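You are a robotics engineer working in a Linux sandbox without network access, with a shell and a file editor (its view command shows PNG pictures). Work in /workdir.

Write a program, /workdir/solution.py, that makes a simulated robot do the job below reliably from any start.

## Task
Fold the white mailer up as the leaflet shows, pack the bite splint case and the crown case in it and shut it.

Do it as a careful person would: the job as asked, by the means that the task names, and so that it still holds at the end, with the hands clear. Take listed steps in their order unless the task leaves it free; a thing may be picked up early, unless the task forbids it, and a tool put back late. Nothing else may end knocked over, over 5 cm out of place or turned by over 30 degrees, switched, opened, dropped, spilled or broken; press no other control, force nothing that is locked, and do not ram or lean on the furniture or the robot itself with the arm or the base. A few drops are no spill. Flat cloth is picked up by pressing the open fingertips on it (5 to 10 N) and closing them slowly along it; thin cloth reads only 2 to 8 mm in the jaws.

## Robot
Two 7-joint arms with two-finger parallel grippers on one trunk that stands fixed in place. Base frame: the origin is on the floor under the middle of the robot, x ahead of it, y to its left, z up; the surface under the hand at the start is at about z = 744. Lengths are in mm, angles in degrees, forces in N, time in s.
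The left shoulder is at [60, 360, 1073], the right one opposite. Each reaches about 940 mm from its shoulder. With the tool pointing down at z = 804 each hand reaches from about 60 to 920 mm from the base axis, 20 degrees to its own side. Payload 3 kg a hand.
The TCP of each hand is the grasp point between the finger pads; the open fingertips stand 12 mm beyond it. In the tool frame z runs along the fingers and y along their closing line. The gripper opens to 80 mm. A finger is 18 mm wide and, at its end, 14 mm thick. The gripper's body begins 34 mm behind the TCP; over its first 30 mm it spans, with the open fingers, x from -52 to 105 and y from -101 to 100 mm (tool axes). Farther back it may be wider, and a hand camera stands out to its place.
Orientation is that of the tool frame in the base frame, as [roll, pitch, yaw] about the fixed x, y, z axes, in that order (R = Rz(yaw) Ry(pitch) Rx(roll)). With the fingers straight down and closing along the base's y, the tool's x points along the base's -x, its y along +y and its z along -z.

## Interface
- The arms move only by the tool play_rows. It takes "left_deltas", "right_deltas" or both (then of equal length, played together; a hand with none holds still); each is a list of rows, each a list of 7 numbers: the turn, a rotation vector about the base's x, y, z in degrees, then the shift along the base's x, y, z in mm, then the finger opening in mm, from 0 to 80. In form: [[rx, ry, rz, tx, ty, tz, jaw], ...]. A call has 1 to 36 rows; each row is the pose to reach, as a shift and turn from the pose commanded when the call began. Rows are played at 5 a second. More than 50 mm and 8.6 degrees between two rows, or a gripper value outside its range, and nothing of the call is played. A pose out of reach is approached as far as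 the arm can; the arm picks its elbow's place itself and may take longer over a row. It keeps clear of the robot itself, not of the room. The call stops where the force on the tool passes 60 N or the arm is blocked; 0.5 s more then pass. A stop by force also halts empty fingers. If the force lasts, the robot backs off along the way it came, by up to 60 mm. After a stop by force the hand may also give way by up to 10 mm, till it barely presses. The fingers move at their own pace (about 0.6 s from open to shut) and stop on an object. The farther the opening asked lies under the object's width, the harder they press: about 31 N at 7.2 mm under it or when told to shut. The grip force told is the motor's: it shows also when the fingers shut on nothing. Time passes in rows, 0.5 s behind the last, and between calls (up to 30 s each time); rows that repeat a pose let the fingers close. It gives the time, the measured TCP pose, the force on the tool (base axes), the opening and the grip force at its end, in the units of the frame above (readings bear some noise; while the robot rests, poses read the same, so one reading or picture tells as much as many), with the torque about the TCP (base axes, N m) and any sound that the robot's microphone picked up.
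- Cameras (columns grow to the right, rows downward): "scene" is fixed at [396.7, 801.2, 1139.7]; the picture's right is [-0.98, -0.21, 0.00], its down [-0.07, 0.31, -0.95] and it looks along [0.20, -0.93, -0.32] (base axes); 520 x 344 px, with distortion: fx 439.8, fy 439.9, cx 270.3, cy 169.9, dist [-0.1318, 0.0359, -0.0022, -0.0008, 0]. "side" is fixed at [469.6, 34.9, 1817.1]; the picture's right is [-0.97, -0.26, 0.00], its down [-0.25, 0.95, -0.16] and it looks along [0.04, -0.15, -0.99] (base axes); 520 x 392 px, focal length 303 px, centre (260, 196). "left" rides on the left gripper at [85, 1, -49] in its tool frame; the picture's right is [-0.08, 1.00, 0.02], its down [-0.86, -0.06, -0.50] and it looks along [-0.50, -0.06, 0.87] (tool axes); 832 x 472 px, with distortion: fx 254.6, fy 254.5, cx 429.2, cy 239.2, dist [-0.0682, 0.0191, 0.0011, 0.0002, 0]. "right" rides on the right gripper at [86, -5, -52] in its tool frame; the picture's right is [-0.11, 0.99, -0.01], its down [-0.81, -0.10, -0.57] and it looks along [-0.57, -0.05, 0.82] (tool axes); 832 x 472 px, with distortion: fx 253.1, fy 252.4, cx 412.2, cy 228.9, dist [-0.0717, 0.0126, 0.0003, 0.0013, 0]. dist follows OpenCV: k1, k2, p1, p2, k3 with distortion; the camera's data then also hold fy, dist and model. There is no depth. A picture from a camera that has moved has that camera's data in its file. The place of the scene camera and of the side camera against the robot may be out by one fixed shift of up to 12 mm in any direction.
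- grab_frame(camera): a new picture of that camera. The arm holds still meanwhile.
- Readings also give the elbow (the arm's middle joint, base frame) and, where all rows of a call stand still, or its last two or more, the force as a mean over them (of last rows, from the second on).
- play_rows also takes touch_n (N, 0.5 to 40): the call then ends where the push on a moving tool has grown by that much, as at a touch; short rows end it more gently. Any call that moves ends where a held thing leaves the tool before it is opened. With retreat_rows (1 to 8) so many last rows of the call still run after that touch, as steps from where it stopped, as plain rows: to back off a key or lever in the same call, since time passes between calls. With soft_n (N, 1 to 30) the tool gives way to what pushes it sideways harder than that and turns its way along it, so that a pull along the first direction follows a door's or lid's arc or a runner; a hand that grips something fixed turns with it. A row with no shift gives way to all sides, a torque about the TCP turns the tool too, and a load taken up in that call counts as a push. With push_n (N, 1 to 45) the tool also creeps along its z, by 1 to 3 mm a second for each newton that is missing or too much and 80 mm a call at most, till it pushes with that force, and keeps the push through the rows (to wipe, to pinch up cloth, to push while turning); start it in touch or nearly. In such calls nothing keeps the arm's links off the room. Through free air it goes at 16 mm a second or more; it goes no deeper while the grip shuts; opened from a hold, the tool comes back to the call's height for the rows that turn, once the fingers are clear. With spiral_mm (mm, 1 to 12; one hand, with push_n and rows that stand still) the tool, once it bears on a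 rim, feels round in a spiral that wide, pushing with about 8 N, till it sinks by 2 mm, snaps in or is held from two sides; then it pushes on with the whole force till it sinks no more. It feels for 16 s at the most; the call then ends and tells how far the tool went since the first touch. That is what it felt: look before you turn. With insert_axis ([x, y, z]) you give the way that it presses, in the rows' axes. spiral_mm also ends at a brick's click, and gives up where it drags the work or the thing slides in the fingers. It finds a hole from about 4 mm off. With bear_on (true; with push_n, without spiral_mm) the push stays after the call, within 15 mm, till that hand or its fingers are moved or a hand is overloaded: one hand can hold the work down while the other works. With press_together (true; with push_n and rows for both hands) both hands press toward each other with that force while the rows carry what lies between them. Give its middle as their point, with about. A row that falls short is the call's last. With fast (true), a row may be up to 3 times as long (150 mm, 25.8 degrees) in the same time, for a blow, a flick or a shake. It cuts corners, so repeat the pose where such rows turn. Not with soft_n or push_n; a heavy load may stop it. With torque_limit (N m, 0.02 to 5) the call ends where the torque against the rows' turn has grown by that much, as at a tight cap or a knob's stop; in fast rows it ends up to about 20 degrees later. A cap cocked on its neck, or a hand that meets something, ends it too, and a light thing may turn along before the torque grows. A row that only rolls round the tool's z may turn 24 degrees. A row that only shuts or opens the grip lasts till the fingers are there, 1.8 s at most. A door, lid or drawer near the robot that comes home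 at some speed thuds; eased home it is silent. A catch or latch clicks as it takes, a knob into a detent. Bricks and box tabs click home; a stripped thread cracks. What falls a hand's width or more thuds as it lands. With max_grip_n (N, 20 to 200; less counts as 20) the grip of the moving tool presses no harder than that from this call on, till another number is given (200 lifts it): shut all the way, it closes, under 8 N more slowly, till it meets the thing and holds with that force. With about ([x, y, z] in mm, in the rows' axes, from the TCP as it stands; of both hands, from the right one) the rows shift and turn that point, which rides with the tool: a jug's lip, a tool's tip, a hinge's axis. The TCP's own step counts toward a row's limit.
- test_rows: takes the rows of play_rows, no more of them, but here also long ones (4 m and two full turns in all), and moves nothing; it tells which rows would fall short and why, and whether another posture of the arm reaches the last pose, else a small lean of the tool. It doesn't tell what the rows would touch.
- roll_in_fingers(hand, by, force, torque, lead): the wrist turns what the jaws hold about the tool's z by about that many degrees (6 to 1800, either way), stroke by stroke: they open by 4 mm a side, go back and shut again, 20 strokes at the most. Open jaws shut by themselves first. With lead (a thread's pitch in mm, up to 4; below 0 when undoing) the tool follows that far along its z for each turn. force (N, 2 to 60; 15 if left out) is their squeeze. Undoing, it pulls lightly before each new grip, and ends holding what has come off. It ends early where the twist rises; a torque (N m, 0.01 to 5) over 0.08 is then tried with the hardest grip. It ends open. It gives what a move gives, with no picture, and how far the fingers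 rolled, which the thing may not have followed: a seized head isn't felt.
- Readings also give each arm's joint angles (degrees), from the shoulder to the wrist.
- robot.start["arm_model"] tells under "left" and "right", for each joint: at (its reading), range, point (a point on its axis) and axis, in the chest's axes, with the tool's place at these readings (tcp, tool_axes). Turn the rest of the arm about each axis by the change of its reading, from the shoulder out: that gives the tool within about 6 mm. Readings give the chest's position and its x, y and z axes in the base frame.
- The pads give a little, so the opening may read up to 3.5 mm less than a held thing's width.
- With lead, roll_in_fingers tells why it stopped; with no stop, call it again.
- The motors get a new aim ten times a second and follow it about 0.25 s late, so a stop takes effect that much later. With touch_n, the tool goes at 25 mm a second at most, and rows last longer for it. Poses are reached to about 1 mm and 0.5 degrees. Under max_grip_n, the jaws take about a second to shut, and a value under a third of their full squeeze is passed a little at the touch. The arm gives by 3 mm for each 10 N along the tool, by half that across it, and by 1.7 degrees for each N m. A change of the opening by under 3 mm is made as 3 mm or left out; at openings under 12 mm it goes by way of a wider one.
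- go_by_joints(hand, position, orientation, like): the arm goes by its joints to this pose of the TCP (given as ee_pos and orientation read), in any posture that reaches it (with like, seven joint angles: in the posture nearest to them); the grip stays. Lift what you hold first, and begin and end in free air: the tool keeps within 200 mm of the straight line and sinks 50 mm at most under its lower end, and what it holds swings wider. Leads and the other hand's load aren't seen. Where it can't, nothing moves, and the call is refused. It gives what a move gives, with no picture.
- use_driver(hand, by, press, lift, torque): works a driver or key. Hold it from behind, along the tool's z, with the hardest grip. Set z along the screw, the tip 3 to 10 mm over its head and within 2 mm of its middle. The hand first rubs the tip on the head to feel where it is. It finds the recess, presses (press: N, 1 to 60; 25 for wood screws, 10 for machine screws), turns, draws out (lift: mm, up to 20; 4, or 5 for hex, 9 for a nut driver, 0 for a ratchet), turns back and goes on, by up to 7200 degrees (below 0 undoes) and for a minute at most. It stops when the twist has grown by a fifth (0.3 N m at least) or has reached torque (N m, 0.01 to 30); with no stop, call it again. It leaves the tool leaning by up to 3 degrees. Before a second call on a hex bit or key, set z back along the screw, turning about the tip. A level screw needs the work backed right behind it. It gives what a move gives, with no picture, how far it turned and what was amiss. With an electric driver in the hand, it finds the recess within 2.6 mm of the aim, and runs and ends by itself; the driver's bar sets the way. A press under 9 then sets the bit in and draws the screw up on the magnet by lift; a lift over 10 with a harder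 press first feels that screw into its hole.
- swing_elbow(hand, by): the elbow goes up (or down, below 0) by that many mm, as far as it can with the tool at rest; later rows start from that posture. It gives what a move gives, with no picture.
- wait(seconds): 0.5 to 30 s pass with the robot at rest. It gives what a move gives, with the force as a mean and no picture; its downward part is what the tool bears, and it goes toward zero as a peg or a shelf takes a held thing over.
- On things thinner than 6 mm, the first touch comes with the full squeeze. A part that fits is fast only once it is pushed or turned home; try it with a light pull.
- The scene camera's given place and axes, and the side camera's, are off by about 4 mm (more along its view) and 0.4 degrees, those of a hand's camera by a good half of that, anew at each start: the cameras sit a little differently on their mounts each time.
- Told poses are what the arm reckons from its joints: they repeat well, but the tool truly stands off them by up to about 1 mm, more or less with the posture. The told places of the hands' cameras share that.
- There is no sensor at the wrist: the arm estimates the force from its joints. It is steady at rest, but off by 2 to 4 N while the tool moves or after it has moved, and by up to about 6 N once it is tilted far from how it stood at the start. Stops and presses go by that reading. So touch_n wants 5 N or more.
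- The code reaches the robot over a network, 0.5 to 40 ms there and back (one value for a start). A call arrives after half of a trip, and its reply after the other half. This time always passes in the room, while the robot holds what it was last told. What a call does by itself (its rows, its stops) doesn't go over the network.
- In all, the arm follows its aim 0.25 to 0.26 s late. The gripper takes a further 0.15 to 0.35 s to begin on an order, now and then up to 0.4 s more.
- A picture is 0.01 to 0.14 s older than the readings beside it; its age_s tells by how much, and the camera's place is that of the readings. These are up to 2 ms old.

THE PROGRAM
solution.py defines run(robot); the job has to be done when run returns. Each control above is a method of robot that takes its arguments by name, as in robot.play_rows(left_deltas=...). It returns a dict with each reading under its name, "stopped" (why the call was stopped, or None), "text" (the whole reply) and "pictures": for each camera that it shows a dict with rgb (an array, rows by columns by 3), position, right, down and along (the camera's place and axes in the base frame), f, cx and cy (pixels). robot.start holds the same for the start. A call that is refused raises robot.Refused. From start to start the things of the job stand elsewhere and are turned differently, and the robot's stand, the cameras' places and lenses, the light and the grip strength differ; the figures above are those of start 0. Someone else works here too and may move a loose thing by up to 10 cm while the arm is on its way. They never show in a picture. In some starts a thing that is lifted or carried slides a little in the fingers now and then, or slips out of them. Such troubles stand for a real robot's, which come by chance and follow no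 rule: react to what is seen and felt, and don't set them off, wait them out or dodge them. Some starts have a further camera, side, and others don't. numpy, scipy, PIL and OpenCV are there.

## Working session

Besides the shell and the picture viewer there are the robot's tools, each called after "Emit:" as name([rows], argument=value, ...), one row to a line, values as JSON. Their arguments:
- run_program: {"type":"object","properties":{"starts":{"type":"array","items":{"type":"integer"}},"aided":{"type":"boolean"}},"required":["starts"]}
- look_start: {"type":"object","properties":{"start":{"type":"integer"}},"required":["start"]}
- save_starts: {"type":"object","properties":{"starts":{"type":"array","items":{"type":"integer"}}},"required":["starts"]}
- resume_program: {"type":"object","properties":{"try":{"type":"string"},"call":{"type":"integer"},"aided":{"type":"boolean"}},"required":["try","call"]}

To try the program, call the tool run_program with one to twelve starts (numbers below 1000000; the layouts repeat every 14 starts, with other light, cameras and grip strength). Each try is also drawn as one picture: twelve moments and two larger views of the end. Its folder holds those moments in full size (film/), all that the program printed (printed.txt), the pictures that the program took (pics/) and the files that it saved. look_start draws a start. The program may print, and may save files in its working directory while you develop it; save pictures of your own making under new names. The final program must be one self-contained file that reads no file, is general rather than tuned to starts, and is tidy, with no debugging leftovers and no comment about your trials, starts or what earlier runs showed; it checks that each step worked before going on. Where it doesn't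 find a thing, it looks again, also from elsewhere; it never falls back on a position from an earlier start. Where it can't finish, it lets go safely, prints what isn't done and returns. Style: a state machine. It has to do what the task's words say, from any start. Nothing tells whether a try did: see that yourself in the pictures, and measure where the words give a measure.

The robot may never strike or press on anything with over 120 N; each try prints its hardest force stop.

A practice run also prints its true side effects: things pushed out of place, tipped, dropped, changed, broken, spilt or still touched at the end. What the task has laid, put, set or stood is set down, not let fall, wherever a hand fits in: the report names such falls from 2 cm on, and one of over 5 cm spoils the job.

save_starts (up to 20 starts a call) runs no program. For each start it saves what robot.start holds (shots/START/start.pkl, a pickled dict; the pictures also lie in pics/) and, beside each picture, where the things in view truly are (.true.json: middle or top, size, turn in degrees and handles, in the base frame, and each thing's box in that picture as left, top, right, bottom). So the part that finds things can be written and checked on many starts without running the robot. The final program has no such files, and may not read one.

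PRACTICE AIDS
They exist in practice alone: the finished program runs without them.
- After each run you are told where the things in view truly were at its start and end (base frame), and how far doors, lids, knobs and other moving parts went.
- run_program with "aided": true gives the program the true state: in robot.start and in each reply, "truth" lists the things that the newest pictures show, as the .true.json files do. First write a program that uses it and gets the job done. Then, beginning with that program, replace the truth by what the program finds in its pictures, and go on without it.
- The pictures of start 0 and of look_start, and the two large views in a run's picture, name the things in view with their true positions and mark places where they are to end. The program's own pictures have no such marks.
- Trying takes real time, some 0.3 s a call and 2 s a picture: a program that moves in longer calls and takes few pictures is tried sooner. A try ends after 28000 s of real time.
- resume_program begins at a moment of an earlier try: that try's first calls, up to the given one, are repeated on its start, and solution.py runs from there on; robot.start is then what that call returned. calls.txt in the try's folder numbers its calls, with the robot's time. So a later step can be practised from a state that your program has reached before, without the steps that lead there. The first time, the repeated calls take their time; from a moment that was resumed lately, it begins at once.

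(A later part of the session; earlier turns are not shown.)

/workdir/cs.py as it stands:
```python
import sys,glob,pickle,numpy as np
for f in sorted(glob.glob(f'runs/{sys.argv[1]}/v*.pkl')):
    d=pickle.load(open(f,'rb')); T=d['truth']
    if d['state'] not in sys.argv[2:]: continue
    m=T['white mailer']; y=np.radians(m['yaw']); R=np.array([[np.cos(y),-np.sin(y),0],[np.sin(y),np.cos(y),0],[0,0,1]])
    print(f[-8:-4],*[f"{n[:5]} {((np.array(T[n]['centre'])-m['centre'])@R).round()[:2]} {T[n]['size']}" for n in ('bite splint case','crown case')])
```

Emit:
run_program(starts=[42,43,44,45,46,47], aided=true)

```text
start 42: the program ran to its end; ended at 1058 s after 477 calls; force stops 1, the hardest at 60 N; side effects: none; picture: runs/065_start42/film.png
truly, at the start (base frame, mm): white mailer middle [651.0, -110.0, 746.0], turned -149.0 degrees; bite splint case middle [441.0, -341.0, 754.0], turned 135.0 degrees; white mailer inside top [653.0, -114.0, 747.0], turned -149.0 degrees; crown case middle [644.0, 259.0, 753.0], turned 161.0 degrees; white mailer right back ear middle [601.0, -241.0, 746.0], turned to 0.0 degrees (shut 90.0, open 0.0); white mailer right lid wing middle [655.0, -312.0, 746.0], turned to 0.0 degrees (shut 90.0, open 0.0); white mailer right inner wall middle [489.0, -208.0, 746.0], turned to 0.0 degrees (shut 90.0, open 0.0); white mailer right wall top middle [518.0, -190.0, 746.0], turned to 0.0 degrees (shut 90.0, open 0.0); white mailer right outer wall middle [548.0, -172.0, 746.0], turned to -0.0 degrees (shut 90.0, open 0.0); white mailer lid middle [741.0, -259.0, 746.0], turned to -0.0 degrees (shut 90.0, open 0.0); white mailer back wall middle [696.0, -186.0, 746.0], turned to -0.0 degrees (shut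 90.0, open 0.0); white mailer tuck flap middle [784.0, -330.0, 746.0], turned to -0.0 degrees (shut 90.0, open 0.0); white mailer right front ear middle [512.0, -93.0, 746.0], turned to -0.0 degrees (shut 90.0, open 0.0); white mailer left front ear middle [700.0, 21.0, 746.0], turned to -0.0 degrees (shut 90.0, open 0.0); white mailer front wall middle [605.0, -35.0, 746.0], turned to 0.0 degrees (shut 90.0, open 0.0); white mailer left lid wing middle [827.0, -208.0, 746.0], turned to 0.0 degrees (shut 90.0, open 0.0)
truly, at the end (base frame, mm): white mailer middle [568.0, -31.0, 746.0], turned -90.0 degrees; bite splint case middle [569.0, -68.0, 757.0], turned -179.0 degrees; white mailer inside top [572.0, -31.0, 747.0], turned -90.0 degrees; white mailer left wall top middle [569.0, 54.0, 809.0], turned to 88.0 degrees (shut 90.0, open 0.0); white mailer right wall top middle [568.0, -116.0, 809.0], turned to 93.0 degrees (shut 90.0, open 0.0); white mailer left front ear middle [537.0, 54.0, 776.0], turned to 89.5 degrees (shut 90.0, open 0.0); white mailer right front ear middle [536.0, -116.0, 776.0], turned to 89.5 degrees (shut 90.0, open 0.0); white mailer left outer wall middle [569.0, 57.0, 777.0], turned to 89.6 degrees (shut 90.0, open 0.0); white mailer left lid wing middle [570.0, 43.0, 783.0], turned to 95.8 degrees (shut 90.0, open 0.0); white mailer right outer wall middle [568.0, -120.0, 777.0], turned to 89.6 degrees (shut 90.0, open 0.0); white mailer right lid wing middle [569.0, -106.0, 783.0], turned to 95.8 degrees (shut 90.0, open 0.0); white mailer left inner wall middle [569.0, 50.0, 778.0], turned to 91.4 degrees (shut 90.0, open 0.0); white mailer right inner wall middle [568.0, -113.0, 777.0], turned to 86.4 degrees (shut 90.0,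 open 0.0); white mailer left back ear middle [600.0, 54.0, 775.0], turned to 89.5 degrees (shut 90.0, open 0.0); white mailer right back ear middle [599.0, -117.0, 775.0], turned to 89.5 degrees (shut 90.0, open 0.0); white mailer lid middle [569.0, -31.0, 807.0], turned to 91.4 degrees (shut 90.0, open 0.0)
truly, parts that move: white mailer right back ear turns from 90 (shut) to 0 (open) degrees: 0 at the start, 0 to 159.9 on the way, 89.5 at the end; white mailer right lid wing turns from 90 (shut) to 0 (open) degrees: 0 at the start, 0 to 161.7 on the way, 95.8 at the end; white mailer right inner wall turns from 90 (shut) to 0 (open) degrees: 0 at the start, 0 to 131.1 on the way, 86.4 at the end; white mailer right wall top turns from 90 (shut) to 0 (open) degrees: 0 at the start, 0 to 94.2 on the way, 93 at the end; white mailer right outer wall turns from 90 (shut) to 0 (open) degrees: -0 at the start, -0 to 90.5 on the way, 89.6 at the end; white mailer lid turns from 90 (shut) to 0 (open) degrees: -0 at the start, -2.3 to 91.5 on the way, 91.4 at the end; white mailer back wall turns from 90 (shut) to 0 (open) degrees: -0 at the start, -0 to 90.8 on the way, 90.8 at the end; white mailer tuck flap turns from 90 (shut) to 0 (open) degrees: -0 at the start, -0 to 115.8 on the way, 88.1 at the end

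start 43: the program ran to its end; ended at 1183 s after 551 calls; force stops 3, the hardest at 88 N; side effects: none; picture: runs/065_start43/film.png
truly, at the start (base frame, mm): white mailer middle [748.0, 206.0, 740.0], turned 61.0 degrees; bite splint case middle [794.0, -170.0, 750.0], turned -13.0 degrees; white mailer inside top [745.0, 208.0, 742.0], turned 61.0 degrees; crown case middle [567.0, 441.0, 748.0], turned -112.0 degrees; white mailer tuck flap middle [524.0, 333.0, 740.0], turned to -0.0 degrees (shut 90.0, open 0.0); white mailer lid middle [596.0, 292.0, 740.0], turned to -0.0 degrees (shut 90.0, open 0.0); white mailer left lid wing middle [547.0, 205.0, 740.0], turned to 0.0 degrees (shut 90.0, open 0.0); white mailer right lid wing middle [645.0, 380.0, 740.0], turned to 0.0 degrees (shut 90.0, open 0.0); white mailer back wall middle [671.0, 250.0, 740.0], turned to -0.0 degrees (shut 90.0, open 0.0); white mailer left back ear middle [619.0, 153.0, 740.0], turned to 0.0 degrees (shut 90.0, open 0.0); white mailer right back ear middle [727.0, 345.0, 740.0], turned to 0.0 degrees (shut 90.0, open 0.0)
truly, at the end (base frame, mm): white mailer middle [575.0, -9.0, 740.0], turned -91.0 degrees; bite splint case middle [573.0, -45.0, 753.0], turned 0.0 degrees; white mailer inside top [579.0, -10.0, 742.0], turned -91.0 degrees; crown case middle [571.0, 17.0, 751.0], turned -92.0 degrees; white mailer left wall top middle [576.0, 76.0, 803.0], turned to 89.2 degrees (shut 90.0, open 0.0); white mailer right wall top middle [573.0, -95.0, 803.0], turned to 89.0 degrees (shut 90.0, open 0.0); white mailer left front ear middle [544.0, 76.0, 771.0], turned to 89.5 degrees (shut 90.0, open 0.0); white mailer right front ear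 middle [541.0, -94.0, 771.0], turned to 89.5 degrees (shut 90.0, open 0.0); white mailer left outer wall middle [576.0, 79.0, 772.0], turned to 89.6 degrees (shut 90.0, open 0.0); white mailer left lid wing middle [577.0, 66.0, 778.0], turned to 93.6 degrees (shut 90.0, open 0.0); white mailer right outer wall middle [573.0, -98.0, 772.0], turned to 89.6 degrees (shut 90.0, open 0.0); white mailer right lid wing middle [574.0, -85.0, 778.0], turned to 94.8 degrees (shut 90.0, open 0.0); white mailer left inner wall middle [576.0, 72.0, 773.0], turned to 90.1 degrees (shut 90.0, open 0.0); white mailer right inner wall middle [573.0, -91.0, 773.0], turned to 90.4 degrees (shut 90.0, open 0.0); white mailer left back ear middle [607.0, 75.0, 770.0], turned to 89.5 degrees (shut 90.0, open 0.0); white mailer right back ear middle [604.0, -95.0, 770.0], turned to 89.5 degrees (shut 90.0, open 0.0)
truly, parts that move: white mailer tuck flap turns from 90 (shut) to 0 (open) degrees: -0 at the start, -0.8 to 112.9 on the way, 88.1 at the end; white mailer lid turns from 90 (shut) to 0 (open) degrees: -0 at the start, -1.3 to 91.5 on the way, 91.5 at the end; white mailer left lid wing turns from 90 (shut) to 0 (open) degrees: 0 at the start, 0 to 157.9 on the way, 93.6 at the end; white mailer right lid wing turns from 90 (shut) to 0 (open) degrees: 0 at the start, 0 to 159.6 on the way, 94.8 at the end; white mailer back wall turns from 90 (shut) to 0 (open) degrees: -0 at the start, -0.1 to 91 on the way, 90.9 at the end; white mailer left back ear turns from 90 (shut) to 0 (open) degrees: 0 at the start, -0.1 to 159.5 on the way, 89.5 at the end; white mailer right back ear turns from 90 (shut) to 0 (open) degrees: 0 at the start, 0 to 157.8 on the way, 89.5 at the end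; white mailer left outer wall turns from 90 (shut) to 0 (open) degrees: -0 at the start, -1.6 to 90.5 on the way, 89.6 at the end

start 44: the program ran to its end; ended at 1115 s after 511 calls; force stops 0; side effects: none; picture: runs/065_start44/film.png
truly, at the start (base frame, mm): white mailer middle [590.0, -103.0, 739.0], turned -119.0 degrees; bite splint case middle [600.0, -359.0, 747.0], turned 145.0 degrees; white mailer inside top [594.0, -105.0, 740.0], turned -119.0 degrees; crown case middle [640.0, 294.0, 746.0], turned 180.0 degrees; white mailer left front ear middle [569.0, 35.0, 739.0], turned to -0.0 degrees (shut 90.0, open 0.0); white mailer left inner wall middle [683.0, 62.0, 739.0], turned to 0.0 degrees (shut 90.0, open 0.0); white mailer left wall top middle [666.0, 32.0, 739.0], turned to 0.0 degrees (shut 90.0, open 0.0); white mailer left outer wall middle [649.0, 2.0, 739.0], turned to -0.0 degrees (shut 90.0, open 0.0); white mailer front wall middle [514.0, -60.0, 739.0], turned to 0.0 degrees (shut 90.0, open 0.0); white mailer right inner wall middle [497.0, -268.0, 739.0], turned to 0.0 degrees (shut 90.0, open 0.0); white mailer right wall top middle [514.0, -238.0, 739.0], turned to 0.0 degrees (shut 90.0, open 0.0); white mailer left back ear middle [720.0, -50.0, 739.0], turned to 0.0 degrees (shut 90.0, open 0.0); white mailer right back ear middle [611.0, -241.0, 739.0], turned to 0.0 degrees (shut 90.0, open 0.0); white mailer right outer wall middle [531.0, -207.0, 739.0], turned to -0.0 degrees (shut 90.0, open 0.0); white mailer right lid wing middle [693.0, -276.0, 739.0], turned to 0.0 degrees (shut 90.0, open 0.0); white mailer right front ear middle [461.0, -156.0, 739.0], turned to -0.0 degrees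 (shut 90.0, open 0.0)
truly, at the end (base frame, mm): white mailer middle [577.0, -32.0, 739.0], turned -93.0 degrees; bite splint case middle [573.0, -65.0, 750.0], turned 175.0 degrees; white mailer inside top [581.0, -33.0, 740.0], turned -93.0 degrees; crown case middle [576.0, -7.0, 749.0], turned 177.0 degrees; white mailer right wall top middle [573.0, -118.0, 802.0], turned to 88.8 degrees (shut 90.0, open 0.0); white mailer left wall top middle [582.0, 53.0, 802.0], turned to 90.4 degrees (shut 90.0, open 0.0); white mailer right front ear middle [541.0, -116.0, 769.0], turned to 89.5 degrees (shut 90.0, open 0.0); white mailer left front ear middle [550.0, 54.0, 769.0], turned to 89.5 degrees (shut 90.0, open 0.0); white mailer right outer wall middle [572.0, -121.0, 770.0], turned to 89.6 degrees (shut 90.0, open 0.0); white mailer right lid wing middle [574.0, -108.0, 776.0], turned to 92.8 degrees (shut 90.0, open 0.0); white mailer left outer wall middle [582.0, 56.0, 770.0], turned to 89.6 degrees (shut 90.0, open 0.0); white mailer left lid wing middle [582.0, 42.0, 776.0], turned to 95.2 degrees (shut 90.0, open 0.0); white mailer right inner wall middle [573.0, -114.0, 771.0], turned to 90.6 degrees (shut 90.0, open 0.0); white mailer left inner wall middle [582.0, 49.0, 771.0], turned to 89.0 degrees (shut 90.0, open 0.0); white mailer right back ear middle [603.0, -119.0, 768.0], turned to 89.5 degrees (shut 90.0, open 0.0); white mailer left back ear middle [613.0, 51.0, 768.0], turned to 89.5 degrees (shut 90.0, open 0.0)
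truly, parts that move: white mailer left front ear turns from 90 (shut) to 0 (open) degrees: -0 at the start, -0 to 158.8 on the way, 89.5 at the end; white mailer left inner wall turns from 90 (shut) to 0 (open) degrees: 0 at the start, 0 to 111.4 on the way, 89 at the end; white mailer left wall top turns from 90 (shut) to 0 (open) degrees: 0 at the start, 0 to 91.7 on the way, 90.4 at the end; white mailer left outer wall turns from 90 (shut) to 0 (open) degrees: -0 at the start, -0 to 90.4 on the way, 89.6 at the end; white mailer front wall turns from 90 (shut) to 0 (open) degrees: 0 at the start, 0 to 92.4 on the way, 89.4 at the end; white mailer right inner wall turns from 90 (shut) to 0 (open) degrees: 0 at the start, 0 to 136 on the way, 90.6 at the end; white mailer right wall top turns from 90 (shut) to 0 (open) degrees: 0 at the start, -0.4 to 91.1 on the way, 88.8 at the end; white mailer left back ear turns from 90 (shut) to 0 (open) degrees: 0 at the start, 0 to 158.5 on the way, 89.5 at the end

start 45: the program ran to its end; ended at 1089 s after 487 calls; force stops 0; side effects: none; picture: runs/065_start45/film.png
truly, at the start (base frame, mm): white mailer middle [579.0, 277.0, 737.0], turned -147.0 degrees; bite splint case middle [619.0, 537.0, 745.0], turned -104.0 degrees; white mailer inside top [581.0, 274.0, 738.0], turned -147.0 degrees; crown case middle [827.0, -56.0, 744.0], turned -171.0 degrees; white mailer front wall middle [531.0, 351.0, 737.0], turned to 0.0 degrees (shut 90.0, open 0.0); white mailer left front ear middle [624.0, 409.0, 737.0], turned to -0.0 degrees (shut 90.0, open 0.0); white mailer right front ear middle [439.0, 291.0, 737.0], turned to -0.0 degrees (shut 90.0, open 0.0); white mailer right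 lid wing middle [589.0, 76.0, 737.0], turned to 0.0 degrees (shut 90.0, open 0.0); white mailer left outer wall middle [680.0, 342.0, 737.0], turned to -0.0 degrees (shut 90.0, open 0.0); white mailer left wall top middle [709.0, 361.0, 737.0], turned to 0.0 degrees (shut 90.0, open 0.0); white mailer right back ear middle [533.0, 145.0, 737.0], turned to 0.0 degrees (shut 90.0, open 0.0); white mailer tuck flap middle [718.0, 61.0, 737.0], turned to -0.0 degrees (shut 90.0, open 0.0); white mailer left inner wall middle [738.0, 379.0, 737.0], turned to 0.0 degrees (shut 90.0, open 0.0); white mailer lid middle [673.0, 130.0, 737.0], turned to -0.0 degrees (shut 90.0, open 0.0); white mailer right outer wall middle [478.0, 212.0, 737.0], turned to -0.0 degrees (shut 90.0, open 0.0); white mailer right wall top middle [448.0, 193.0, 737.0], turned to -0.0 degrees (shut 90.0, open 0.0)
truly, at the end (base frame, mm): white mailer middle [577.0, 32.0, 737.0], turned -90.0 degrees; bite splint case middle [576.0, 63.0, 748.0], turned 180.0 degrees; crown case middle [576.0, 5.0, 747.0], turned -179.0 degrees; white mailer left wall top middle [578.0, 117.0, 800.0], turned to 90.6 degrees (shut 90.0, open 0.0); white mailer right wall top middle [577.0, -54.0, 800.0], turned to 88.1 degrees (shut 90.0, open 0.0); white mailer left front ear middle [546.0, 117.0, 767.0], turned to 89.5 degrees (shut 90.0, open 0.0); white mailer right front ear middle [545.0, -53.0, 767.0], turned to 89.5 degrees (shut 90.0, open 0.0); white mailer left outer wall middle [578.0, 120.0, 768.0], turned to 89.6 degrees (shut 90.0, open 0.0); white mailer right lid wing middle [578.0, -45.0, 774.0], turned to 90.9 degrees (shut 90.0, open 0.0); white mailer right outer wall middle [577.0, -57.0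, 768.0], turned to 89.6 degrees (shut 90.0, open 0.0); white mailer left lid wing middle [579.0, 106.0, 774.0], turned to 96.8 degrees (shut 90.0, open 0.0); white mailer left inner wall middle [578.0, 113.0, 769.0], turned to 88.7 degrees (shut 90.0, open 0.0); white mailer right inner wall middle [577.0, -50.0, 769.0], turned to 91.2 degrees (shut 90.0, open 0.0); white mailer left back ear middle [608.0, 117.0, 766.0], turned to 89.5 degrees (shut 90.0, open 0.0); white mailer right back ear middle [608.0, -54.0, 766.0], turned to 89.5 degrees (shut 90.0, open 0.0); white mailer lid middle [578.0, 32.0, 797.0], turned to 91.4 degrees (shut 90.0, open 0.0)
truly, parts that move: white mailer front wall turns from 90 (shut) to 0 (open) degrees: 0 at the start, 0 to 92.4 on the way, 89.4 at the end; white mailer left front ear turns from 90 (shut) to 0 (open) degrees: -0 at the start, -0 to 159.8 on the way, 89.5 at the end; white mailer right front ear turns from 90 (shut) to 0 (open) degrees: -0 at the start, -0 to 159.1 on the way, 89.5 at the end; white mailer right lid wing turns from 90 (shut) to 0 (open) degrees: 0 at the start, 0 to 159.8 on the way, 90.9 at the end; white mailer left outer wall turns from 90 (shut) to 0 (open) degrees: -0 at the start, -0 to 90.4 on the way, 89.6 at the end; white mailer left wall top turns from 90 (shut) to 0 (open) degrees: 0 at the start, 0 to 91.9 on the way, 90.6 at the end; white mailer right back ear turns from 90 (shut) to 0 (open) degrees: 0 at the start, 0 to 160 on the way, 89.5 at the end; white mailer tuck flap turns from 90 (shut) to 0 (open) degrees: -0 at the start, -0.9 to 108.2 on the way, 88.2 at the end

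start 46: the program ran to its end; ended at 1095 s after 494 calls; force stops 2, the hardest at 92 N; side effects: none; picture: runs/065_start46/film.png
truly, at the start (base frame, mm): white mailer middle [570.0, -102.0, 732.0], turned -109.0 degrees; bite splint case middle [614.0, 277.0, 741.0], turned 77.0 degrees; white mailer inside top [573.0, -103.0, 734.0], turned -109.0 degrees; crown case middle [672.0, -383.0, 740.0], turned 116.0 degrees; white mailer left front ear middle [524.0, 31.0, 732.0], turned to -0.0 degrees (shut 90.0, open 0.0); white mailer left inner wall middle [632.0, 77.0, 732.0], turned to 0.0 degrees (shut 90.0, open 0.0); white mailer left wall top middle [621.0, 44.0, 732.0], turned to 0.0 degrees (shut 90.0, open 0.0); white mailer left outer wall middle [609.0, 11.0, 732.0], turned to -0.0 degrees (shut 90.0, open 0.0); white mailer right inner wall middle [507.0, -280.0, 732.0], turned to 0.0 degrees (shut 90.0, open 0.0); white mailer front wall middle [487.0, -73.0, 732.0], turned to 0.0 degrees (shut 90.0, open 0.0); white mailer right wall top middle [518.0, -248.0, 732.0], turned to 0.0 degrees (shut 90.0, open 0.0); white mailer left back ear middle [688.0, -27.0, 732.0], turned to 0.0 degrees (shut 90.0, open 0.0); white mailer right outer wall middle [530.0, -215.0, 732.0], turned to -0.0 degrees (shut 90.0, open 0.0); white mailer right back ear middle [615.0, -234.0, 732.0], turned to 0.0 degrees (shut 90.0, open 0.0); white mailer right front ear middle [452.0, -177.0, 732.0], turned to -0.0 degrees (shut 90.0, open 0.0); white mailer right lid wing middle [701.0, -254.0, 732.0], turned to 0.0 degrees (shut 90.0, open 0.0)
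truly, at the end (base frame, mm): white mailer middle [572.0, 32.0, 732.0], turned -92.0 degrees; white mailer inside top [576.0, 32.0, 734.0], turned -92.0 degrees; crown case middle [569.0, 9.0, 743.0], turned 89.0 degrees; white mailer left wall top middle [576.0, 117.0, 795.0], turned to 92.2 degrees (shut 90.0, open 0.0); white mailer right wall top middle [569.0, -53.0, 796.0], turned to 86.3 degrees (shut 90.0, open 0.0); white mailer left front ear middle [544.0, 118.0, 763.0], turned to 89.5 degrees (shut 90.0, open 0.0); white mailer right front ear middle [538.0, -52.0, 763.0], turned to 89.5 degrees (shut 90.0, open 0.0); white mailer left outer wall middle [576.0, 120.0, 764.0], turned to 89.6 degrees (shut 90.0, open 0.0); white mailer right outer wall middle [569.0, -57.0, 764.0], turned to 89.6 degrees (shut 90.0, open 0.0); white mailer left lid wing middle [576.0, 107.0, 770.0], turned to 95.5 degrees (shut 90.0, open 0.0); white mailer right lid wing middle [571.0, -43.0, 770.0], turned to 95.7 degrees (shut 90.0, open 0.0); white mailer right inner wall middle [569.0, -50.0, 765.0], turned to 93.0 degrees (shut 90.0, open 0.0); white mailer left inner wall middle [575.0, 113.0, 764.0], turned to 87.1 degrees (shut 90.0, open 0.0); white mailer left back ear middle [607.0, 116.0, 762.0], turned to 89.5 degrees (shut 90.0, open 0.0); white mailer right back ear middle [600.0, -54.0, 762.0], turned to 89.5 degrees (shut 90.0, open 0.0); white mailer lid middle [573.0, 32.0, 793.0], turned to 91.5 degrees (shut 90.0, open 0.0)
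truly, parts that move: white mailer left front ear turns from 90 (shut) to 0 (open) degrees: -0 at the start, -0 to 157.8 on the way, 89.5 at the end; white mailer left inner wall turns from 90 (shut) to 0 (open) degrees: 0 at the start, 0 to 138 on the way, 87.1 at the end; white mailer left wall top turns from 90 (shut) to 0 (open) degrees: 0 at the start, -0.1 to 93.6 on the way, 92.2 at the end; white mailer left outer wall turns from 90 (shut) to 0 (open) degrees: -0 at the start, -0 to 90.5 on the way, 89.6 at the end; white mailer right inner wall turns from 90 (shut) to 0 (open) degrees: 0 at the start, 0 to 137.4 on the way, 93 at the end; white mailer front wall turns from 90 (shut) to 0 (open) degrees: 0 at the start, 0 to 92.4 on the way, 89.5 at the end; white mailer right wall top turns from 90 (shut) to 0 (open) degrees: 0 at the start, -0.4 to 89.4 on the way, 86.3 at the end; white mailer left back ear turns from 90 (shut) to 0 (open) degrees: 0 at the start, 0 to 159.8 on the way, 89.5 at the end

start 47: the program ran to its end; ended at 1094 s after 491 calls; force stops 1, the hardest at 60 N; side effects: bite splint case was let fall 4 cm into its place; picture: runs/065_start47/film.png
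truly, at the start (base frame, mm): white mailer middle [614.0, 45.0, 750.0], turned -156.0 degrees; bite splint case middle [566.0, -357.0, 759.0], turned 80.0 degrees; white mailer inside top [615.0, 42.0, 752.0], turned -156.0 degrees; crown case middle [642.0, 340.0, 758.0], turned -21.0 degrees; white mailer right lid wing middle [594.0, -155.0, 750.0], turned to 0.0 degrees (shut 90.0, open 0.0); white mailer right back ear middle [549.0, -79.0, 750.0], turned to 0.0 degrees (shut 90.0, open 0.0); white mailer lid middle [686.0, -114.0, 750.0], turned to -0.0 degrees (shut 90.0, open 0.0); white mailer tuck flap middle [719.0, -189.0, 750.0], turned to -0.0 degrees (shut 90.0, open 0.0); white mailer back wall middle [650.0, -35.0, 750.0], turned to -0.0 degrees (shut 90.0, open 0.0); white mailer right outer wall middle [504.0, -4.0, 750.0], turned to -0.0 degrees (shut 90.0, open 0.0); white mailer right wall top middle [473.0, -18.0, 750.0], turned to -0.0 degrees (shut 90.0, open 0.0); white mailer front wall middle [578.0, 125.0, 750.0], turned to 0.0 degrees (shut 90.0, open 0.0); white mailer right inner wall middle [441.0, -32.0, 750.0], turned to -0.0 degrees (shut 90.0, open 0.0); white mailer left lid wing middle [777.0, -73.0, 750.0], turned to 0.0 degrees (shut 90.0, open 0.0); white mailer right front ear middle [478.0, 79.0, 750.0], turned to -0.0 degrees (shut 90.0, open 0.0); white mailer left front ear middle [679.0, 169.0, 750.0], turned to -0.0 degrees (shut 90.0, open 0.0)
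truly, at the end (base frame, mm): white mailer middle [584.0, 30.0, 750.0], turned -93.0 degrees; white mailer inside top [588.0, 30.0, 752.0], turned -93.0 degrees; crown case middle [582.0, 58.0, 761.0], turned -3.0 degrees; white mailer right wall top middle [579.0, -55.0, 814.0], turned to 84.4 degrees (shut 90.0, open 0.0); white mailer left wall top middle [589.0, 115.0, 813.0], turned to 89.7 degrees (shut 90.0, open 0.0); white mailer right front ear middle [547.0, -53.0, 781.0], turned to 89.5 degrees (shut 90.0, open 0.0); white mailer left front ear middle [557.0, 117.0, 781.0], turned to 89.5 degrees (shut 90.0, open 0.0); white mailer right outer wall middle [579.0, -58.0, 782.0], turned to 89.6 degrees (shut 90.0, open 0.0); white mailer left outer wall middle [589.0, 119.0, 782.0], turned to 89.6 degrees (shut 90.0, open 0.0); white mailer left lid wing middle [590.0, 106.0, 788.0], turned to 92.5 degrees (shut 90.0, open 0.0); white mailer right lid wing middle [581.0, -45.0, 788.0], turned to 95.0 degrees (shut 90.0, open 0.0); white mailer right inner wall middle [579.0, -51.0, 783.0], turned to 94.9 degrees (shut 90.0, open 0.0); white mailer left inner wall middle [589.0, 112.0, 782.0], turned to 89.7 degrees (shut 90.0, open 0.0); white mailer right back ear middle [610.0, -56.0, 780.0], turned to 89.5 degrees (shut 90.0, open 0.0); white mailer left back ear middle [620.0, 113.0, 780.0], turned to 89.5 degrees (shut 90.0, open 0.0); white mailer lid middle [584.0, 30.0, 811.0], turned to 91.4 degrees (shut 90.0, open 0.0)
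truly, parts that move: white mailer right lid wing turns from 90 (shut) to 0 (open) degrees: 0 at the start, 0 to 162.8 on the way, 95 at the end; white mailer right back ear turns from 90 (shut) to 0 (open) degrees: 0 at the start, 0 to 160.1 on the way, 89.5 at the end; white mailer lid turns from 90 (shut) to 0 (open) degrees: -0 at the start, -1.6 to 91.5 on the way, 91.4 at the end; white mailer tuck flap turns from 90 (shut) to 0 (open) degrees: -0 at the start, -1.2 to 111.2 on the way, 88.1 at the end; white mailer back wall turns from 90 (shut) to 0 (open) degrees: -0 at the start, -0 to 91.1 on the way, 90.9 at the end; white mailer right outer wall turns from 90 (shut) to 0 (open) degrees: -0 at the start, -1.5 to 90.5 on the way, 89.6 at the end; white mailer right wall top turns from 90 (shut) to 0 (open) degrees: -0 at the start, -0.4 to 88.4 on the way, 84.4 at the end; white mailer front wall turns from 90 (shut) to 0 (open) degrees: 0 at the start, 0 to 92.4 on the way, 89.5 at the end
```

```bash
cd /workdir && ./lg 6 | sed -E 's/ \.[0-9]+(\/[A-Za-z]+=-?[0-9]+)*//g'
```

```text
#### 065_start42
 [sv 0] [sv 16] [cal 22] [ears 44] [FW 121] [BW 157]
  look 174 moved 1.3,0.7 -1.7 L 500 @-0.7,-3.9,0.2 y0.9 F=54 B=15
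  look 186 moved 0.7,-1.8 -0.2 L 490 @-1.4,-3.2,0.2 y1.1 F=54 B=22 [R1 203] cc232
  look 239 moved 3.4,1.4 0.2 L 585 @-5.1,-0.4,0.2 y0.1 B=87 [R2 241]
  NOTE 258 roll_over:1159 row 8 (right hand): limit at 60 N HL264 HL266 HL267 cc280 [pack 289]
  case bite  None [pack 315] [pack 325] [pack 344] [pack 368] [wing 375] [wing 395] [wing 417] [tuck 420] [shut 444] [inspect 470]
END t1058 Lw=96 Rw=96 Rt=93 Ri=86 bite  36,1,13 y1 crown -25,-4,12 y0
#### 065_start44
 [sv 0] [sv 25] [sv 41] [cal 47] [ears 69] [FW 146] [BW 182] [R1 228] cc255 [R2 264] HL286 cc299
  look 306 moved 3.8,2.6 1.2 L 655 @-4.7,0.3,0.0 y-0.0  [pack 308]
  case bite  None [pack 334] [pack 346]
  look 349 moved 11.1,2.8 -0.0 L 1560 @0.0,0.4,0.0 y0.4  [pack 356] [pack 366]
  look 369 moved 8.5,1.7 -0.1 L 1515 @0.4,-0.1,0.0 y0.4  [pack 376] [pack 400] [wing 407] [wing 427] [wing 449] [tuck 452] [shut 478] [inspect 504]
END t1115 Lw=95 Rw=93 bite  33,-2,13 y-2 crown -25,-2,12 y0
#### 065_start45
 [sv 0] [sv 21] [sv 37] [cal 43] [ears 65] [FW 142] [BW 182]
  look 199 moved -2.0,1.9 1.2 L 455 @0.9,-3.0,0.6 y-0.5 F=54 B=15
  look 211 moved -0.8,-0.3 0.2 L 415 @0.7,-2.6,0.6 y-0.7 F=54 B=23 [R1 228] cc255 [R2 264] cc298 [pack 307] [pack 327] [pack 337] [pack 356] [pack 380] [wing 387] [wing 407] [wing 429] [tuck 432] [shut 456] [inspect 480]
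END t1089 Lw=97 Rw=91 bite  -31,-2,13 y0 crown 27,-2,12 y1
#### 065_start47
 [sv 0] [sv 16] [cal 22] [ears 44] [FW 121] [BW 161] [R1 207] HL222 cc235
  look 242 moved -1.9,3.1 -1.2 L 585 @5.3,0.0,-0.5 y-0.3 [R2 244]
  NOTE 277 press_tabs_home:1186 row 1 (right hand): limit at 60 N HL278 cc280 [pack 289] HL310
pack: the case has slipped out of the fingers [pack 316] [pack 328]
  look 331 moved 8.9,0.9 0.1 L 1705 @-0.1,0.8,-0.5 y-0.4 Rt=87 Ri=92 [pack 338]
  look 341 moved 9.2,2.2 -0.0 L 1670 @-0.3,0.6,-0.5 y-0.4 Rt=87 Ri=92 [pack 348]
  look 351 moved 9.6,1.4 -0.0 L 1690 @0.1,0.3,-0.5 y-0.3 Rt=87 Ri=92 [pack 358] [pack 382] [wing 389] [wing 409] [wing 429] [tuck 432] [shut 456] [inspect 484]
END t1094 Lw=92 Rw=95 Rt=84 Ri=95 bite  43,-0,13 y1 crown -27,-3,12 y0
#### 065_start46
 [sv 0] [sv 21] [sv 37] [cal 43] [ears 65] [FW 140] [BW 176] [R1 222] HL236 cc254
  NOTE 254 press_tabs_home:1186 row 2 (left hand): limit at 92 N
  look 263 moved -2.7,2.8 -0.6 L 640 @4.2,-0.1,-0.8 y0.3 RBe=100 Li=86 [R2 265]
  NOTE 288 roll_over:1169 row 8 (left hand): limit at 60 N HL291 cc304 [pack 313]
  case crown None [pack 339] [pack 351]
  case crown None [pack 381] [wing 390] [wing 410] [wing 432] [tuck 435] [shut 459] [inspect 487]
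END t1095 Lw=96 Rw=96 Lt=92 Li=87 Rt=86 Ri=93 bite  -35,5,13 y-4 crown 23,-2,12 y1
#### 065_start43
 [sv 0] [sv 21] [sv 38]
  NOTE 52 drag:899 row 8 (left hand): limit at 79 N
  NOTE 53 drag:899 row 3 (left hand): limit at 88 N
  NOTE 54 drag:899 row 3 (left hand): limit at 72 N
arrange: row 3 (left hand): limit at 72 N [sv 60] [sv 76] [cal 82] [ears 106] [FW 181] [BW 217] [R1 251] cc272 [R2 281] cc315 [pack 324] [pack 344]
  case crown None [pack 360]
  look 363 moved 9.2,2.3 -0.1 L 1780 @0.1,-0.8,-0.7 y0.6  [pack 370] [pack 389] HL411
pack: the case has slipped out of the fingers [pack 418] [pack 442] [wing 451] [wing 471] [wing 491] [tuck 496] [shut 520]
  look 529 moved 11.7,3.3 2.2 L 300 @-14.5,-1.1,-0.7 y-1.9 tuck=47 Rw=95 [inspect 544]
  look 548 moved -11.9,-3.1 -3.0 L 1545 @-0.7,-0.1,-0.7 y0.2 lid=92 Lw=94 Rw=95
END t1183 Lw=94 Rw=95 bite  35,-1,14 y1 crown -27,-5,12 y-1
```

```bash
cd /workdir && ./tr 38 60 065_start43 | cut -c1-230; cat p/d_plan.py
```

```text
  38 drag:901 |l -148.0,-108.6,201.0 F -0,-0,0 w0.0 e249,1192 j17,15 |r -438.6,81.6,201.1 F 0,0,0 w0.0 e321,1394 j4,26 |  @-293.7,-11.8,-0.2 y-59.5
== survey call 38 t80
  39 overviews:750 |l -64.4,154.4,365.3 F -1,-1,-0 w0.0 e343,1394 j9,5 |r -464.1,-72.4,365.3 F 2,0,-0 w0.0 e339,1394 j-3,17 |  @-293.7,-11.8,-0.2 y-59.5
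  42 overviews:750 |l -152.8,310.8,365.0 F -1,-1,1 w0.0 e373,1379 j12,8 |r -552.7,84.4,364.6 F -0,1,-1 w0.0 e334,1373 j-0,18 |  @-293.7,-11.8,-0.2 y-59.5
  case bite  err 1.2,0.6 y-1 2.8,4.0
  case crown err -3.1,3.8 y-0 1.0,-0.4
== arrange call 44 t85
  plan 50 590,0,740 from 609,-49,740 1 @2.2,-3.0,-1.0 y0.3 {}
  45 drag:890 |l -163.0,89.0,159.6 F -0,-1,-0 w0.0 e296,1377 j17,23 |r 167.3,-83.8,159.8 F -1,2,-1 w0.0 e308,1222 j5,19 |  @2.2,-3.0,-1.0 y0.3
  48 drag:894 |l -163.2,88.2,25.3 F 1,-1,1 w0.0 e257,1318 j23,14 |r 167.6,-84.2,25.6 F -1,1,0 w0.0 e300,1155 j7,16 |  @2.2,-3.0,-1.0 y0.3
  49 drag:895 |l -162.7,88.3,9.2 F 0,-1,1 w0.0 e250,1308 j24,12 |r 167.3,-83.8,8.7 F 0,1,0 w0.0 e298,1144 j7,16 |  @2.2,-3.0,-1.0 y0.3
  NOTE 50 drag:895 stopped in row 10 (right hand): the force on the tool changed by as much as was asked; the commanded pose now lies on the row's line, as far along as the tool got
  50 drag:895 |l -163.4,88.9,-3.7 F 1,-1,-0 w0.0 e245,1300 j26,11 |r 167.5,-83.9,-0.6 F 0,-0,-0 w0.0 e297,1137 j7,16 |  @2.2,-3.0,-1.0 y0.3
  51 drag:898 |l -145.3,71.5,-2.3 F -1,0,1 w0.0 e239,1292 j26,11 |r 151.9,-67.1,-1.2 F 2,-3,3 w0.0 e293,1151 j8,16 |  @1.2,-2.0,-1.0 y0.3
  NOTE 52 drag:899 stopped in row 8 (left hand): the force on the tool passed its limit at 79 N (the readings are from after the stop); the commanded pose is now the measured one
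  52 drag:899 |l -145.6,93.4,-3.4 F -2,2,0 w1.4 e265,1293 j18,16 |r 117.0,-110.0,-0.7 F -0,2,6 w0.0 e310,1198 j6,12 |  @-16.9,-12.8,-1.0 y-11.7
  NOTE 53 drag:899 stopped in row 3 (left hand): the force on the tool passed its limit at 88 N (the readings are from after the stop); the commanded pose is now the measured one
  53 drag:899 |l -145.5,99.8,-4.4 F -4,-1,-1 w0.0 e269,1294 j17,17 |r 102.0,-122.4,-0.6 F -3,-1,5 w0.0 e313,1212 j6,11 |  @-24.9,-14.7,-1.0 y-15.7
  NOTE 54 drag:899 stopped in row 3 (left hand): the force on the tool passed its limit at 72 N (the readings are from after the stop); the commanded pose is now the measured one
  54 drag:899 |l -146.4,102.7,-5.4 F -5,1,5 w0.0 e271,1294 j16,18 |r 84.1,-137.2,-0.5 F -3,-1,4 w0.0 e315,1227 j6,10 |  @-34.0,-19.6,-1.0 y-20.7
arrange: stopped in row 3 (left hand): the force on the tool passed its limit at 72 N (the readings are from after the stop); the commanded pose is now the measured one
  55 withdraw:807 |l -146.4,102.8,-5.1 F -2,-1,-1 w0.0 e271,1294 j16,18 |  @-34.0,-19.6,-1.0 y-20.7
  56 withdraw:810 |l -142.8,103.9,85.9 F 1,-0,-1 w0.0 e297,1345 j9,26 |  @-34.0,-19.6,-1.0 y-20.7
  57 withdraw:811 |l -143.3,103.5,265.4 F 1,-1,-2 w0.0 e312,1392 j4,32 |  @-34.0,-19.6,-1.0 y-20.7
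  58 withdraw:807 |r 84.2,-137.1,-0.5 F 1,0,-1 w0.0 e315,1228 j6,10 |  @-34.0,-19.6,-1.0 y-20.7
  59 withdraw:810 |r 83.3,-136.6,89.4 F 0,0,-0 w0.0 e323,1279 j5,12 |  @-34.0,-19.6,-1.0 y-20.7
  60 withdraw:811 |r 82.9,-136.5,263.8 F -2,1,-0 w0.0 e330,1336 j3,15 |  @-34.0,-19.6,-1.0 y-20.7
== survey call 60 t125
# ---------------------------------------------------------------- making room on the table

SHOULDERS = {"left": np.array([60, 360, 0]), "right": np.array([60, -360, 0])}
REACH = 785  # level distance from the shoulder, with the fingers straight down at the table
WORK_X, WORK_YAW = 590, -90  # the blank is folded here, with its front wall toward the robot
PULL = 40  # the mailer is drawn this much nearer once its front wall is up
PIVOT = np.array([0, 50, 0])  # the blank needs the least room when it turns about this point
NOTCH = np.array([136, 57, 0])  # the inside corner between an ear and a side flap


def stretch(hand, points):
    return np.linalg.norm((points - SHOULDERS[hand])[..., :2], axis=-1)


def nearer_hand(point):
    return min(HANDS, key=lambda hand: stretch(hand, point))


def route(mailer, goal, turning_y):
    """The blank's poses on its way: it slides to where it has room, turns, and slides into place."""
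    swing = wrap(goal.yaw - mailer.yaw)
    start, end = mailer.to_base(PIVOT), goal.to_base(PIVOT)
    stations = np.array([[start[0], start[1], 0], [end[0] - abs(swing) / 3, turning_y, 0],
                         [end[0], turning_y, swing], [end[0], end[1], swing]])
    poses = [mailer]
    for a, b in zip(stations, stations[1:]):
        for x, y, angle in np.linspace(a, b, 1 + int(np.ceil(np.linalg.norm((b - a) * [1, 1, 3]) / 12)))[1:]:
            yaw = mailer.yaw + angle
            poses.append(Mailer([x, y, start[2]] - turn(Z, yaw) @ PIVOT, yaw))
    return poses


def arrived(poses):
    return np.abs(poses[-1].to_base(BLANK) - poses[0].to_base(BLANK)).max() < 14


def best_stroke(poses):
    """The blank is moved between two fingertips in opposite notches.

    Gives the right hand's notch that gets farthest along the poses, and how many of them it covers.
    """
    strokes = []
    for signs in product((1, -1), (1, -1), (0,)):
        notch = NOTCH * signs
        right, left = (np.array([pose.to_base(s * 1.12 * notch) for pose in poses]) for s in (1, -1))
        slack = np.min([REACH - stretch("right", right), REACH - stretch("left", left),
                        3 * (86 - np.abs(wrap(bearing((left - right).T) - 90)))], axis=0)
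        count = int(np.cumprod(slack > 0).sum())
        strokes.append((count, slack[:max(count, 1)].min(), notch))
    count, _, notch = max(strokes, key=lambda stroke: stroke[:2])
    return notch, count


def stroke_count(poses):
    count = best_stroke(poses)[1]
    if count == len(poses):
        return 1
    return 1 + stroke_count(poses[count - 1:]) if count > 1 else np.inf


def in_the_way(points, radius, poses):
    """Whether a thing of that radius at these points would meet the blank, the box or a hand."""
    goal = poses[-1]
    low_hands = goal.to_base([(x, y, 0) for x in (-345, 345) for y in (-PULL - 30, -PULL + 22)])
    blocked = (outside_by(points, low_hands) < radius)
    blocked |= np.linalg.norm((points - goal.to_base(-PULL * Y))[..., :2], axis=-1) < 270
    for pose in poses[::-2]:
        blocked |= outside_by(points, pose.to_base(BLANK)) < radius + (18 if pose is goal else 8)
    return blocked


def parking_places(cases, poses, table):
    """New places for the cases that are in the way or hard to reach; None if there are none."""
    places, others = {}, [case.place for case in cases.values()]
    for name, case in cases.items():
        hand, radius = nearer_hand(case.place), np.hypot(case.length, case.width) / 2 - 3
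        if stretch(hand, case.place) < REACH and not in_the_way(case.place, radius, poses):
            continue
        spots = table.cells[::2, ::2].reshape(-1, 3)
        spots = spots[(stretch(hand, spots) < np.minimum(REACH - 15, stretch(OTHER[hand], spots) + 100))]
        spots = spots[(table.margin(spots) > radius + 12) & (table.room(spots) > 85)]
        spots = spots[~in_the_way(spots, radius + 10, poses)]
        for other in others:
            if other is not case.place:
                spots = spots[np.linalg.norm(spots - other, axis=1) > 130]
        if not len(spots):
            return None
        ease = np.minimum(table.margin(spots), radius + 50) - 0.3 * np.linalg.norm(spots - case.place, axis=1)
        places[name] = spots[ease.argmax()]
        others.append(places[name])
    return places


Plan = namedtuple("Plan", "cost poses parking")


def plan_layout(mailer, cases, table):
    """Where to fold the mailer, by which way it gets there, and which cases have to move first."""
    supported = [(s * x, y, 0) for s in (-1, 1) for x, y in ((80, -PULL - 50), (235, -PULL), (235, 0))]
    plans = []
    for x, y in product((0, 20, 40), range(-150, 151, 30)):
        goal = Mailer([WORK_X + x, y, mailer.origin[2]], WORK_YAW)
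        overhang = max(0, 8 - table.margin(goal.to_base(supported)).min())
        for turning_y in np.linspace(y, mailer.to_base(PIVOT)[1], 3):
            poses = route(mailer, goal, turning_y)
            rooms = [table.room(pose.to_base(BLANK)).min() for pose in poses]
            cost = 2 * x + abs(y) + 10 * overhang + 20 * (min(rooms[0], 16) - min(*rooms, 16))
            cost += 0.02 * abs(turning_y - y) + 50 * min(stroke_count(poses), 50) * (not arrived(poses))
            if all(cost < plan.cost for plan in plans):
                parking = parking_places(cases, poses, table)
                if parking is not None:
                    plans.append(Plan(cost + 40 * len(parking), poses, parking))
    if not plans:
        raise Trouble("there is no room on the table to fold the mailer")
    return min(plans, key=lambda plan: plan.cost)
```

```bash
cd /workdir && ./ts 328 378 065_start44 | grep -v "stand_aside\|look_inside"; python cs.py 065_start44 pack
```

```text
328 pick:847 |r 379.6,75.3,9.3 F -0,1,2 w51.0 |  @0.0,0.3,0.0 y0.3
329 pick:851 |r 379.2,75.2,37.4 F -0,1,1 w51.0 |  @0.0,0.3,0.0 y0.3
330 put_in:1276 |r 23.8,-3.7,88.2 F 0,1,1 w51.0 |  @0.0,0.3,0.0 y0.3
331 put_in:1278 |r 23.9,-3.5,21.6 F 0,0,1 w51.0 |  @0.0,0.3,0.0 y0.3
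332 release:858 |r 23.9,-3.5,21.6 F 0,0,2 w55.0 |  @0.0,0.3,0.0 y0.3
333 put_in:1282 |r 24.0,-3.8,90.5 F 0,-1,2 w55.0 |  @0.0,0.3,0.0 y0.3
334 put_in:1283 |r 149.4,-19.7,150.6 F -0,0,1 w55.0 |  @0.0,0.3,0.0 y0.3
== pack call 334 t763
look 339 moved -0.2,0.2 -0.0 L 1510 @0.2,0.1,0.0 y0.4 
case bite  err 3.4,-4.4 y-4 -2.8,2.9
case crown err -1.3,-1.0 y0 -2.0,-2.6
case bite  err 2.8,1.4 y-0 -6.5,1.2
344 push_aside:1241 |r 0.3,0.3,59.0 F 0,-0,3 w0.0 |  @0.2,0.1,0.0 y0.4
345 push_aside:1242 |r 20.1,0.7,22.6 F 0,-0,9 w0.0 |  @11.2,3.2,0.0 y0.4
346 push_aside:1243 |r 20.4,0.2,129.8 F 0,1,2 w0.0 |  @11.2,3.2,0.0 y0.4
== pack call 346 t783
look 349 moved 11.1,2.8 -0.0 L 1560 @0.0,0.4,0.0 y0.4 
case bite  err 3.2,-3.6 y-1 -3.1,1.1
case crown err -1.5,-0.8 y0 -2.2,-2.6
case bite  err 2.2,1.0 y-2 -6.9,0.8
354 push_aside:1241 |r 0.1,-0.3,61.2 F -1,0,2 w0.0 |  @0.0,0.4,0.0 y0.4
355 push_aside:1242 |r 19.8,-0.3,22.6 F 0,-2,6 w0.0 |  @5.0,1.4,0.0 y0.4
356 push_aside:1243 |r 19.3,-0.4,131.0 F -0,-0,1 w0.0 |  @5.0,2.4,0.0 y0.4
== pack call 356 t800
look 359 moved 5.2,1.8 0.1 L 1545 @-0.1,0.6,0.0 y0.3 
case bite  err 3.6,-5.0 y-2 -2.9,2.2
case crown err -1.4,-1.2 y1 -1.9,-2.6
case bite  err 2.8,1.1 y0 -6.9,0.9
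364 push_aside:1241 |r 3.3,-0.1,59.7 F 1,1,2 w0.0 |  @-0.1,0.6,0.0 y0.3
365 push_aside:1242 |r 22.4,0.1,22.3 F 0,-1,7 w0.0 |  @8.9,1.6,0.0 y0.3
366 push_aside:1243 |r 22.9,0.3,130.3 F 0,1,0 w0.0 |  @8.9,1.6,0.0 y0.3
== pack call 366 t819
look 369 moved 8.5,1.7 -0.1 L 1515 @0.4,-0.1,0.0 y0.4 
case bite  err 3.6,-5.2 y-5 -3.7,3.4
case crown err -1.4,-1.4 y0 -2.0,-2.7
case bite  err 1.9,1.9 y1 -7.1,1.1
374 push_aside:1241 |r 2.2,-1.7,61.1 F -1,0,2 w0.0 |  @0.4,-0.1,0.0 y0.4
375 push_aside:1242 |r 20.5,-2.0,22.7 F -1,1,3 w0.0 |  @6.4,2.9,0.0 y0.4
376 push_aside:1243 |r 20.9,-2.0,129.8 F -0,1,1 w0.0 |  @6.4,3.9,0.0 y0.4
== pack call 376 t838
look 379 moved 5.6,3.6 0.1 L 1520 @0.7,0.3,0.0 y0.3 
case bite  err 2.9,-5.5 y-3 -3.7,2.3
case crown err -3.0,0.4 y1 1.0,0.1
v310 bite  [381.  73.] [76.0, 52.0, 19.0] crown [-297.   82.] [52.0, 52.0, 18.0]
v311 bite  [381.  73.] [76.0, 52.0, 19.0] crown [-297.   82.] [52.0, 52.0, 18.0]
v313 bite  [381.  73.] [76.0, 52.0, 19.0] crown [-297.   82.] [52.0, 52.0, 18.0]
v314 bite  [381.  73.] [76.0, 52.0, 19.0] crown [-297.   82.] [52.0, 52.0, 18.0]
v316 bite  [381.  73.] [76.0, 52.0, 19.0] crown [-297.   82.] [52.0, 52.0, 18.0]
v317 bite  [381.  73.] [76.0, 52.0, 19.0] crown [-297.   82.] [52.0, 52.0, 18.0]
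v321 bite  [381.  73.] [76.0, 52.0, 19.0] crown [-297.   82.] [52.0, 52.0, 18.0]
v323 bite  [381.  73.] [76.0, 52.0, 19.0] crown [-297.   82.] [52.0, 52.0, 18.0]
v325 bite  [381.  73.] [76.0, 52.0, 19.0] crown [-297.   82.] [52.0, 52.0, 18.0]
v338 bite  [24. -3.] [76.0, 52.0, 19.0] crown [-297.   82.] [52.0, 52.0, 18.0]
v339 bite  [24. -3.] [76.0, 52.0, 19.0] crown [-297.   82.] [52.0, 52.0, 18.0]
v342 bite  [24. -3.] [76.0, 52.0, 19.0] crown [-297.   82.] [52.0, 52.0, 18.0]
v348 bite  [25. -3.] [76.0, 52.0, 19.0] crown [-308.   79.] [52.0, 52.0, 18.0]
v349 bite  [25. -3.] [76.0, 52.0, 19.0] crown [-308.   79.] [52.0, 52.0, 18.0]
v352 bite  [25. -3.] [76.0, 52.0, 19.0] crown [-308.   79.] [52.0, 52.0, 18.0]
v358 bite  [26. -4.] [76.0, 52.0, 19.0] crown [-313.   77.] [52.0, 52.0, 18.0]
v359 bite  [26. -4.] [76.0, 52.0, 19.0] crown [-313.   77.] [52.0, 52.0, 18.0]
v362 bite  [26. -4.] [76.0, 52.0, 19.0] crown [-313.   77.] [52.0, 52.0, 18.0]
v368 bite  [26. -3.] [76.0, 52.0, 19.0] crown [-322.   76.] [52.0, 52.0, 18.0]
v369 bite  [26. -3.] [76.0, 52.0, 19.0] crown [-322.   76.] [52.0, 52.0, 18.0]
v372 bite  [26. -3.] [76.0, 52.0, 19.0] crown [-322.   76.] [52.0, 52.0, 18.0]
v378 bite  [32. -3.] [76.0, 52.0, 19.0] crown [-328.   72.] [52.0, 52.0, 18.0]
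v379 bite  [32. -3.] [76.0, 52.0, 19.0] crown [-328.   72.] [52.0, 52.0, 18.0]
v382 bite  [32. -3.] [76.0, 52.0, 19.0] crown [-328.   72.] [52.0, 52.0, 18.0]
v387 bite  [32. -3.] [76.0, 52.0, 19.0] crown [-328.   72.] [52.0, 52.0, 18.0]
v389 bite  [32. -3.] [76.0, 52.0, 19.0] crown [-328.   72.] [52.0, 52.0, 18.0]
v391 bite  [32. -3.] [76.0, 52.0, 19.0] crown [-328.   72.] [52.0, 52.0, 18.0]
v402 bite  [33. -3.] [76.0, 52.0, 19.0] crown [-25.  -2.] [52.0, 52.0, 18.0]
v403 bite  [33. -3.] [76.0, 52.0, 19.0] crown [-25.  -2.] [52.0, 52.0, 18.0]
v406 bite  [33. -3.] [76.0, 52.0, 19.0] crown [-25.  -2.] [52.0, 52.0, 18.0]
```

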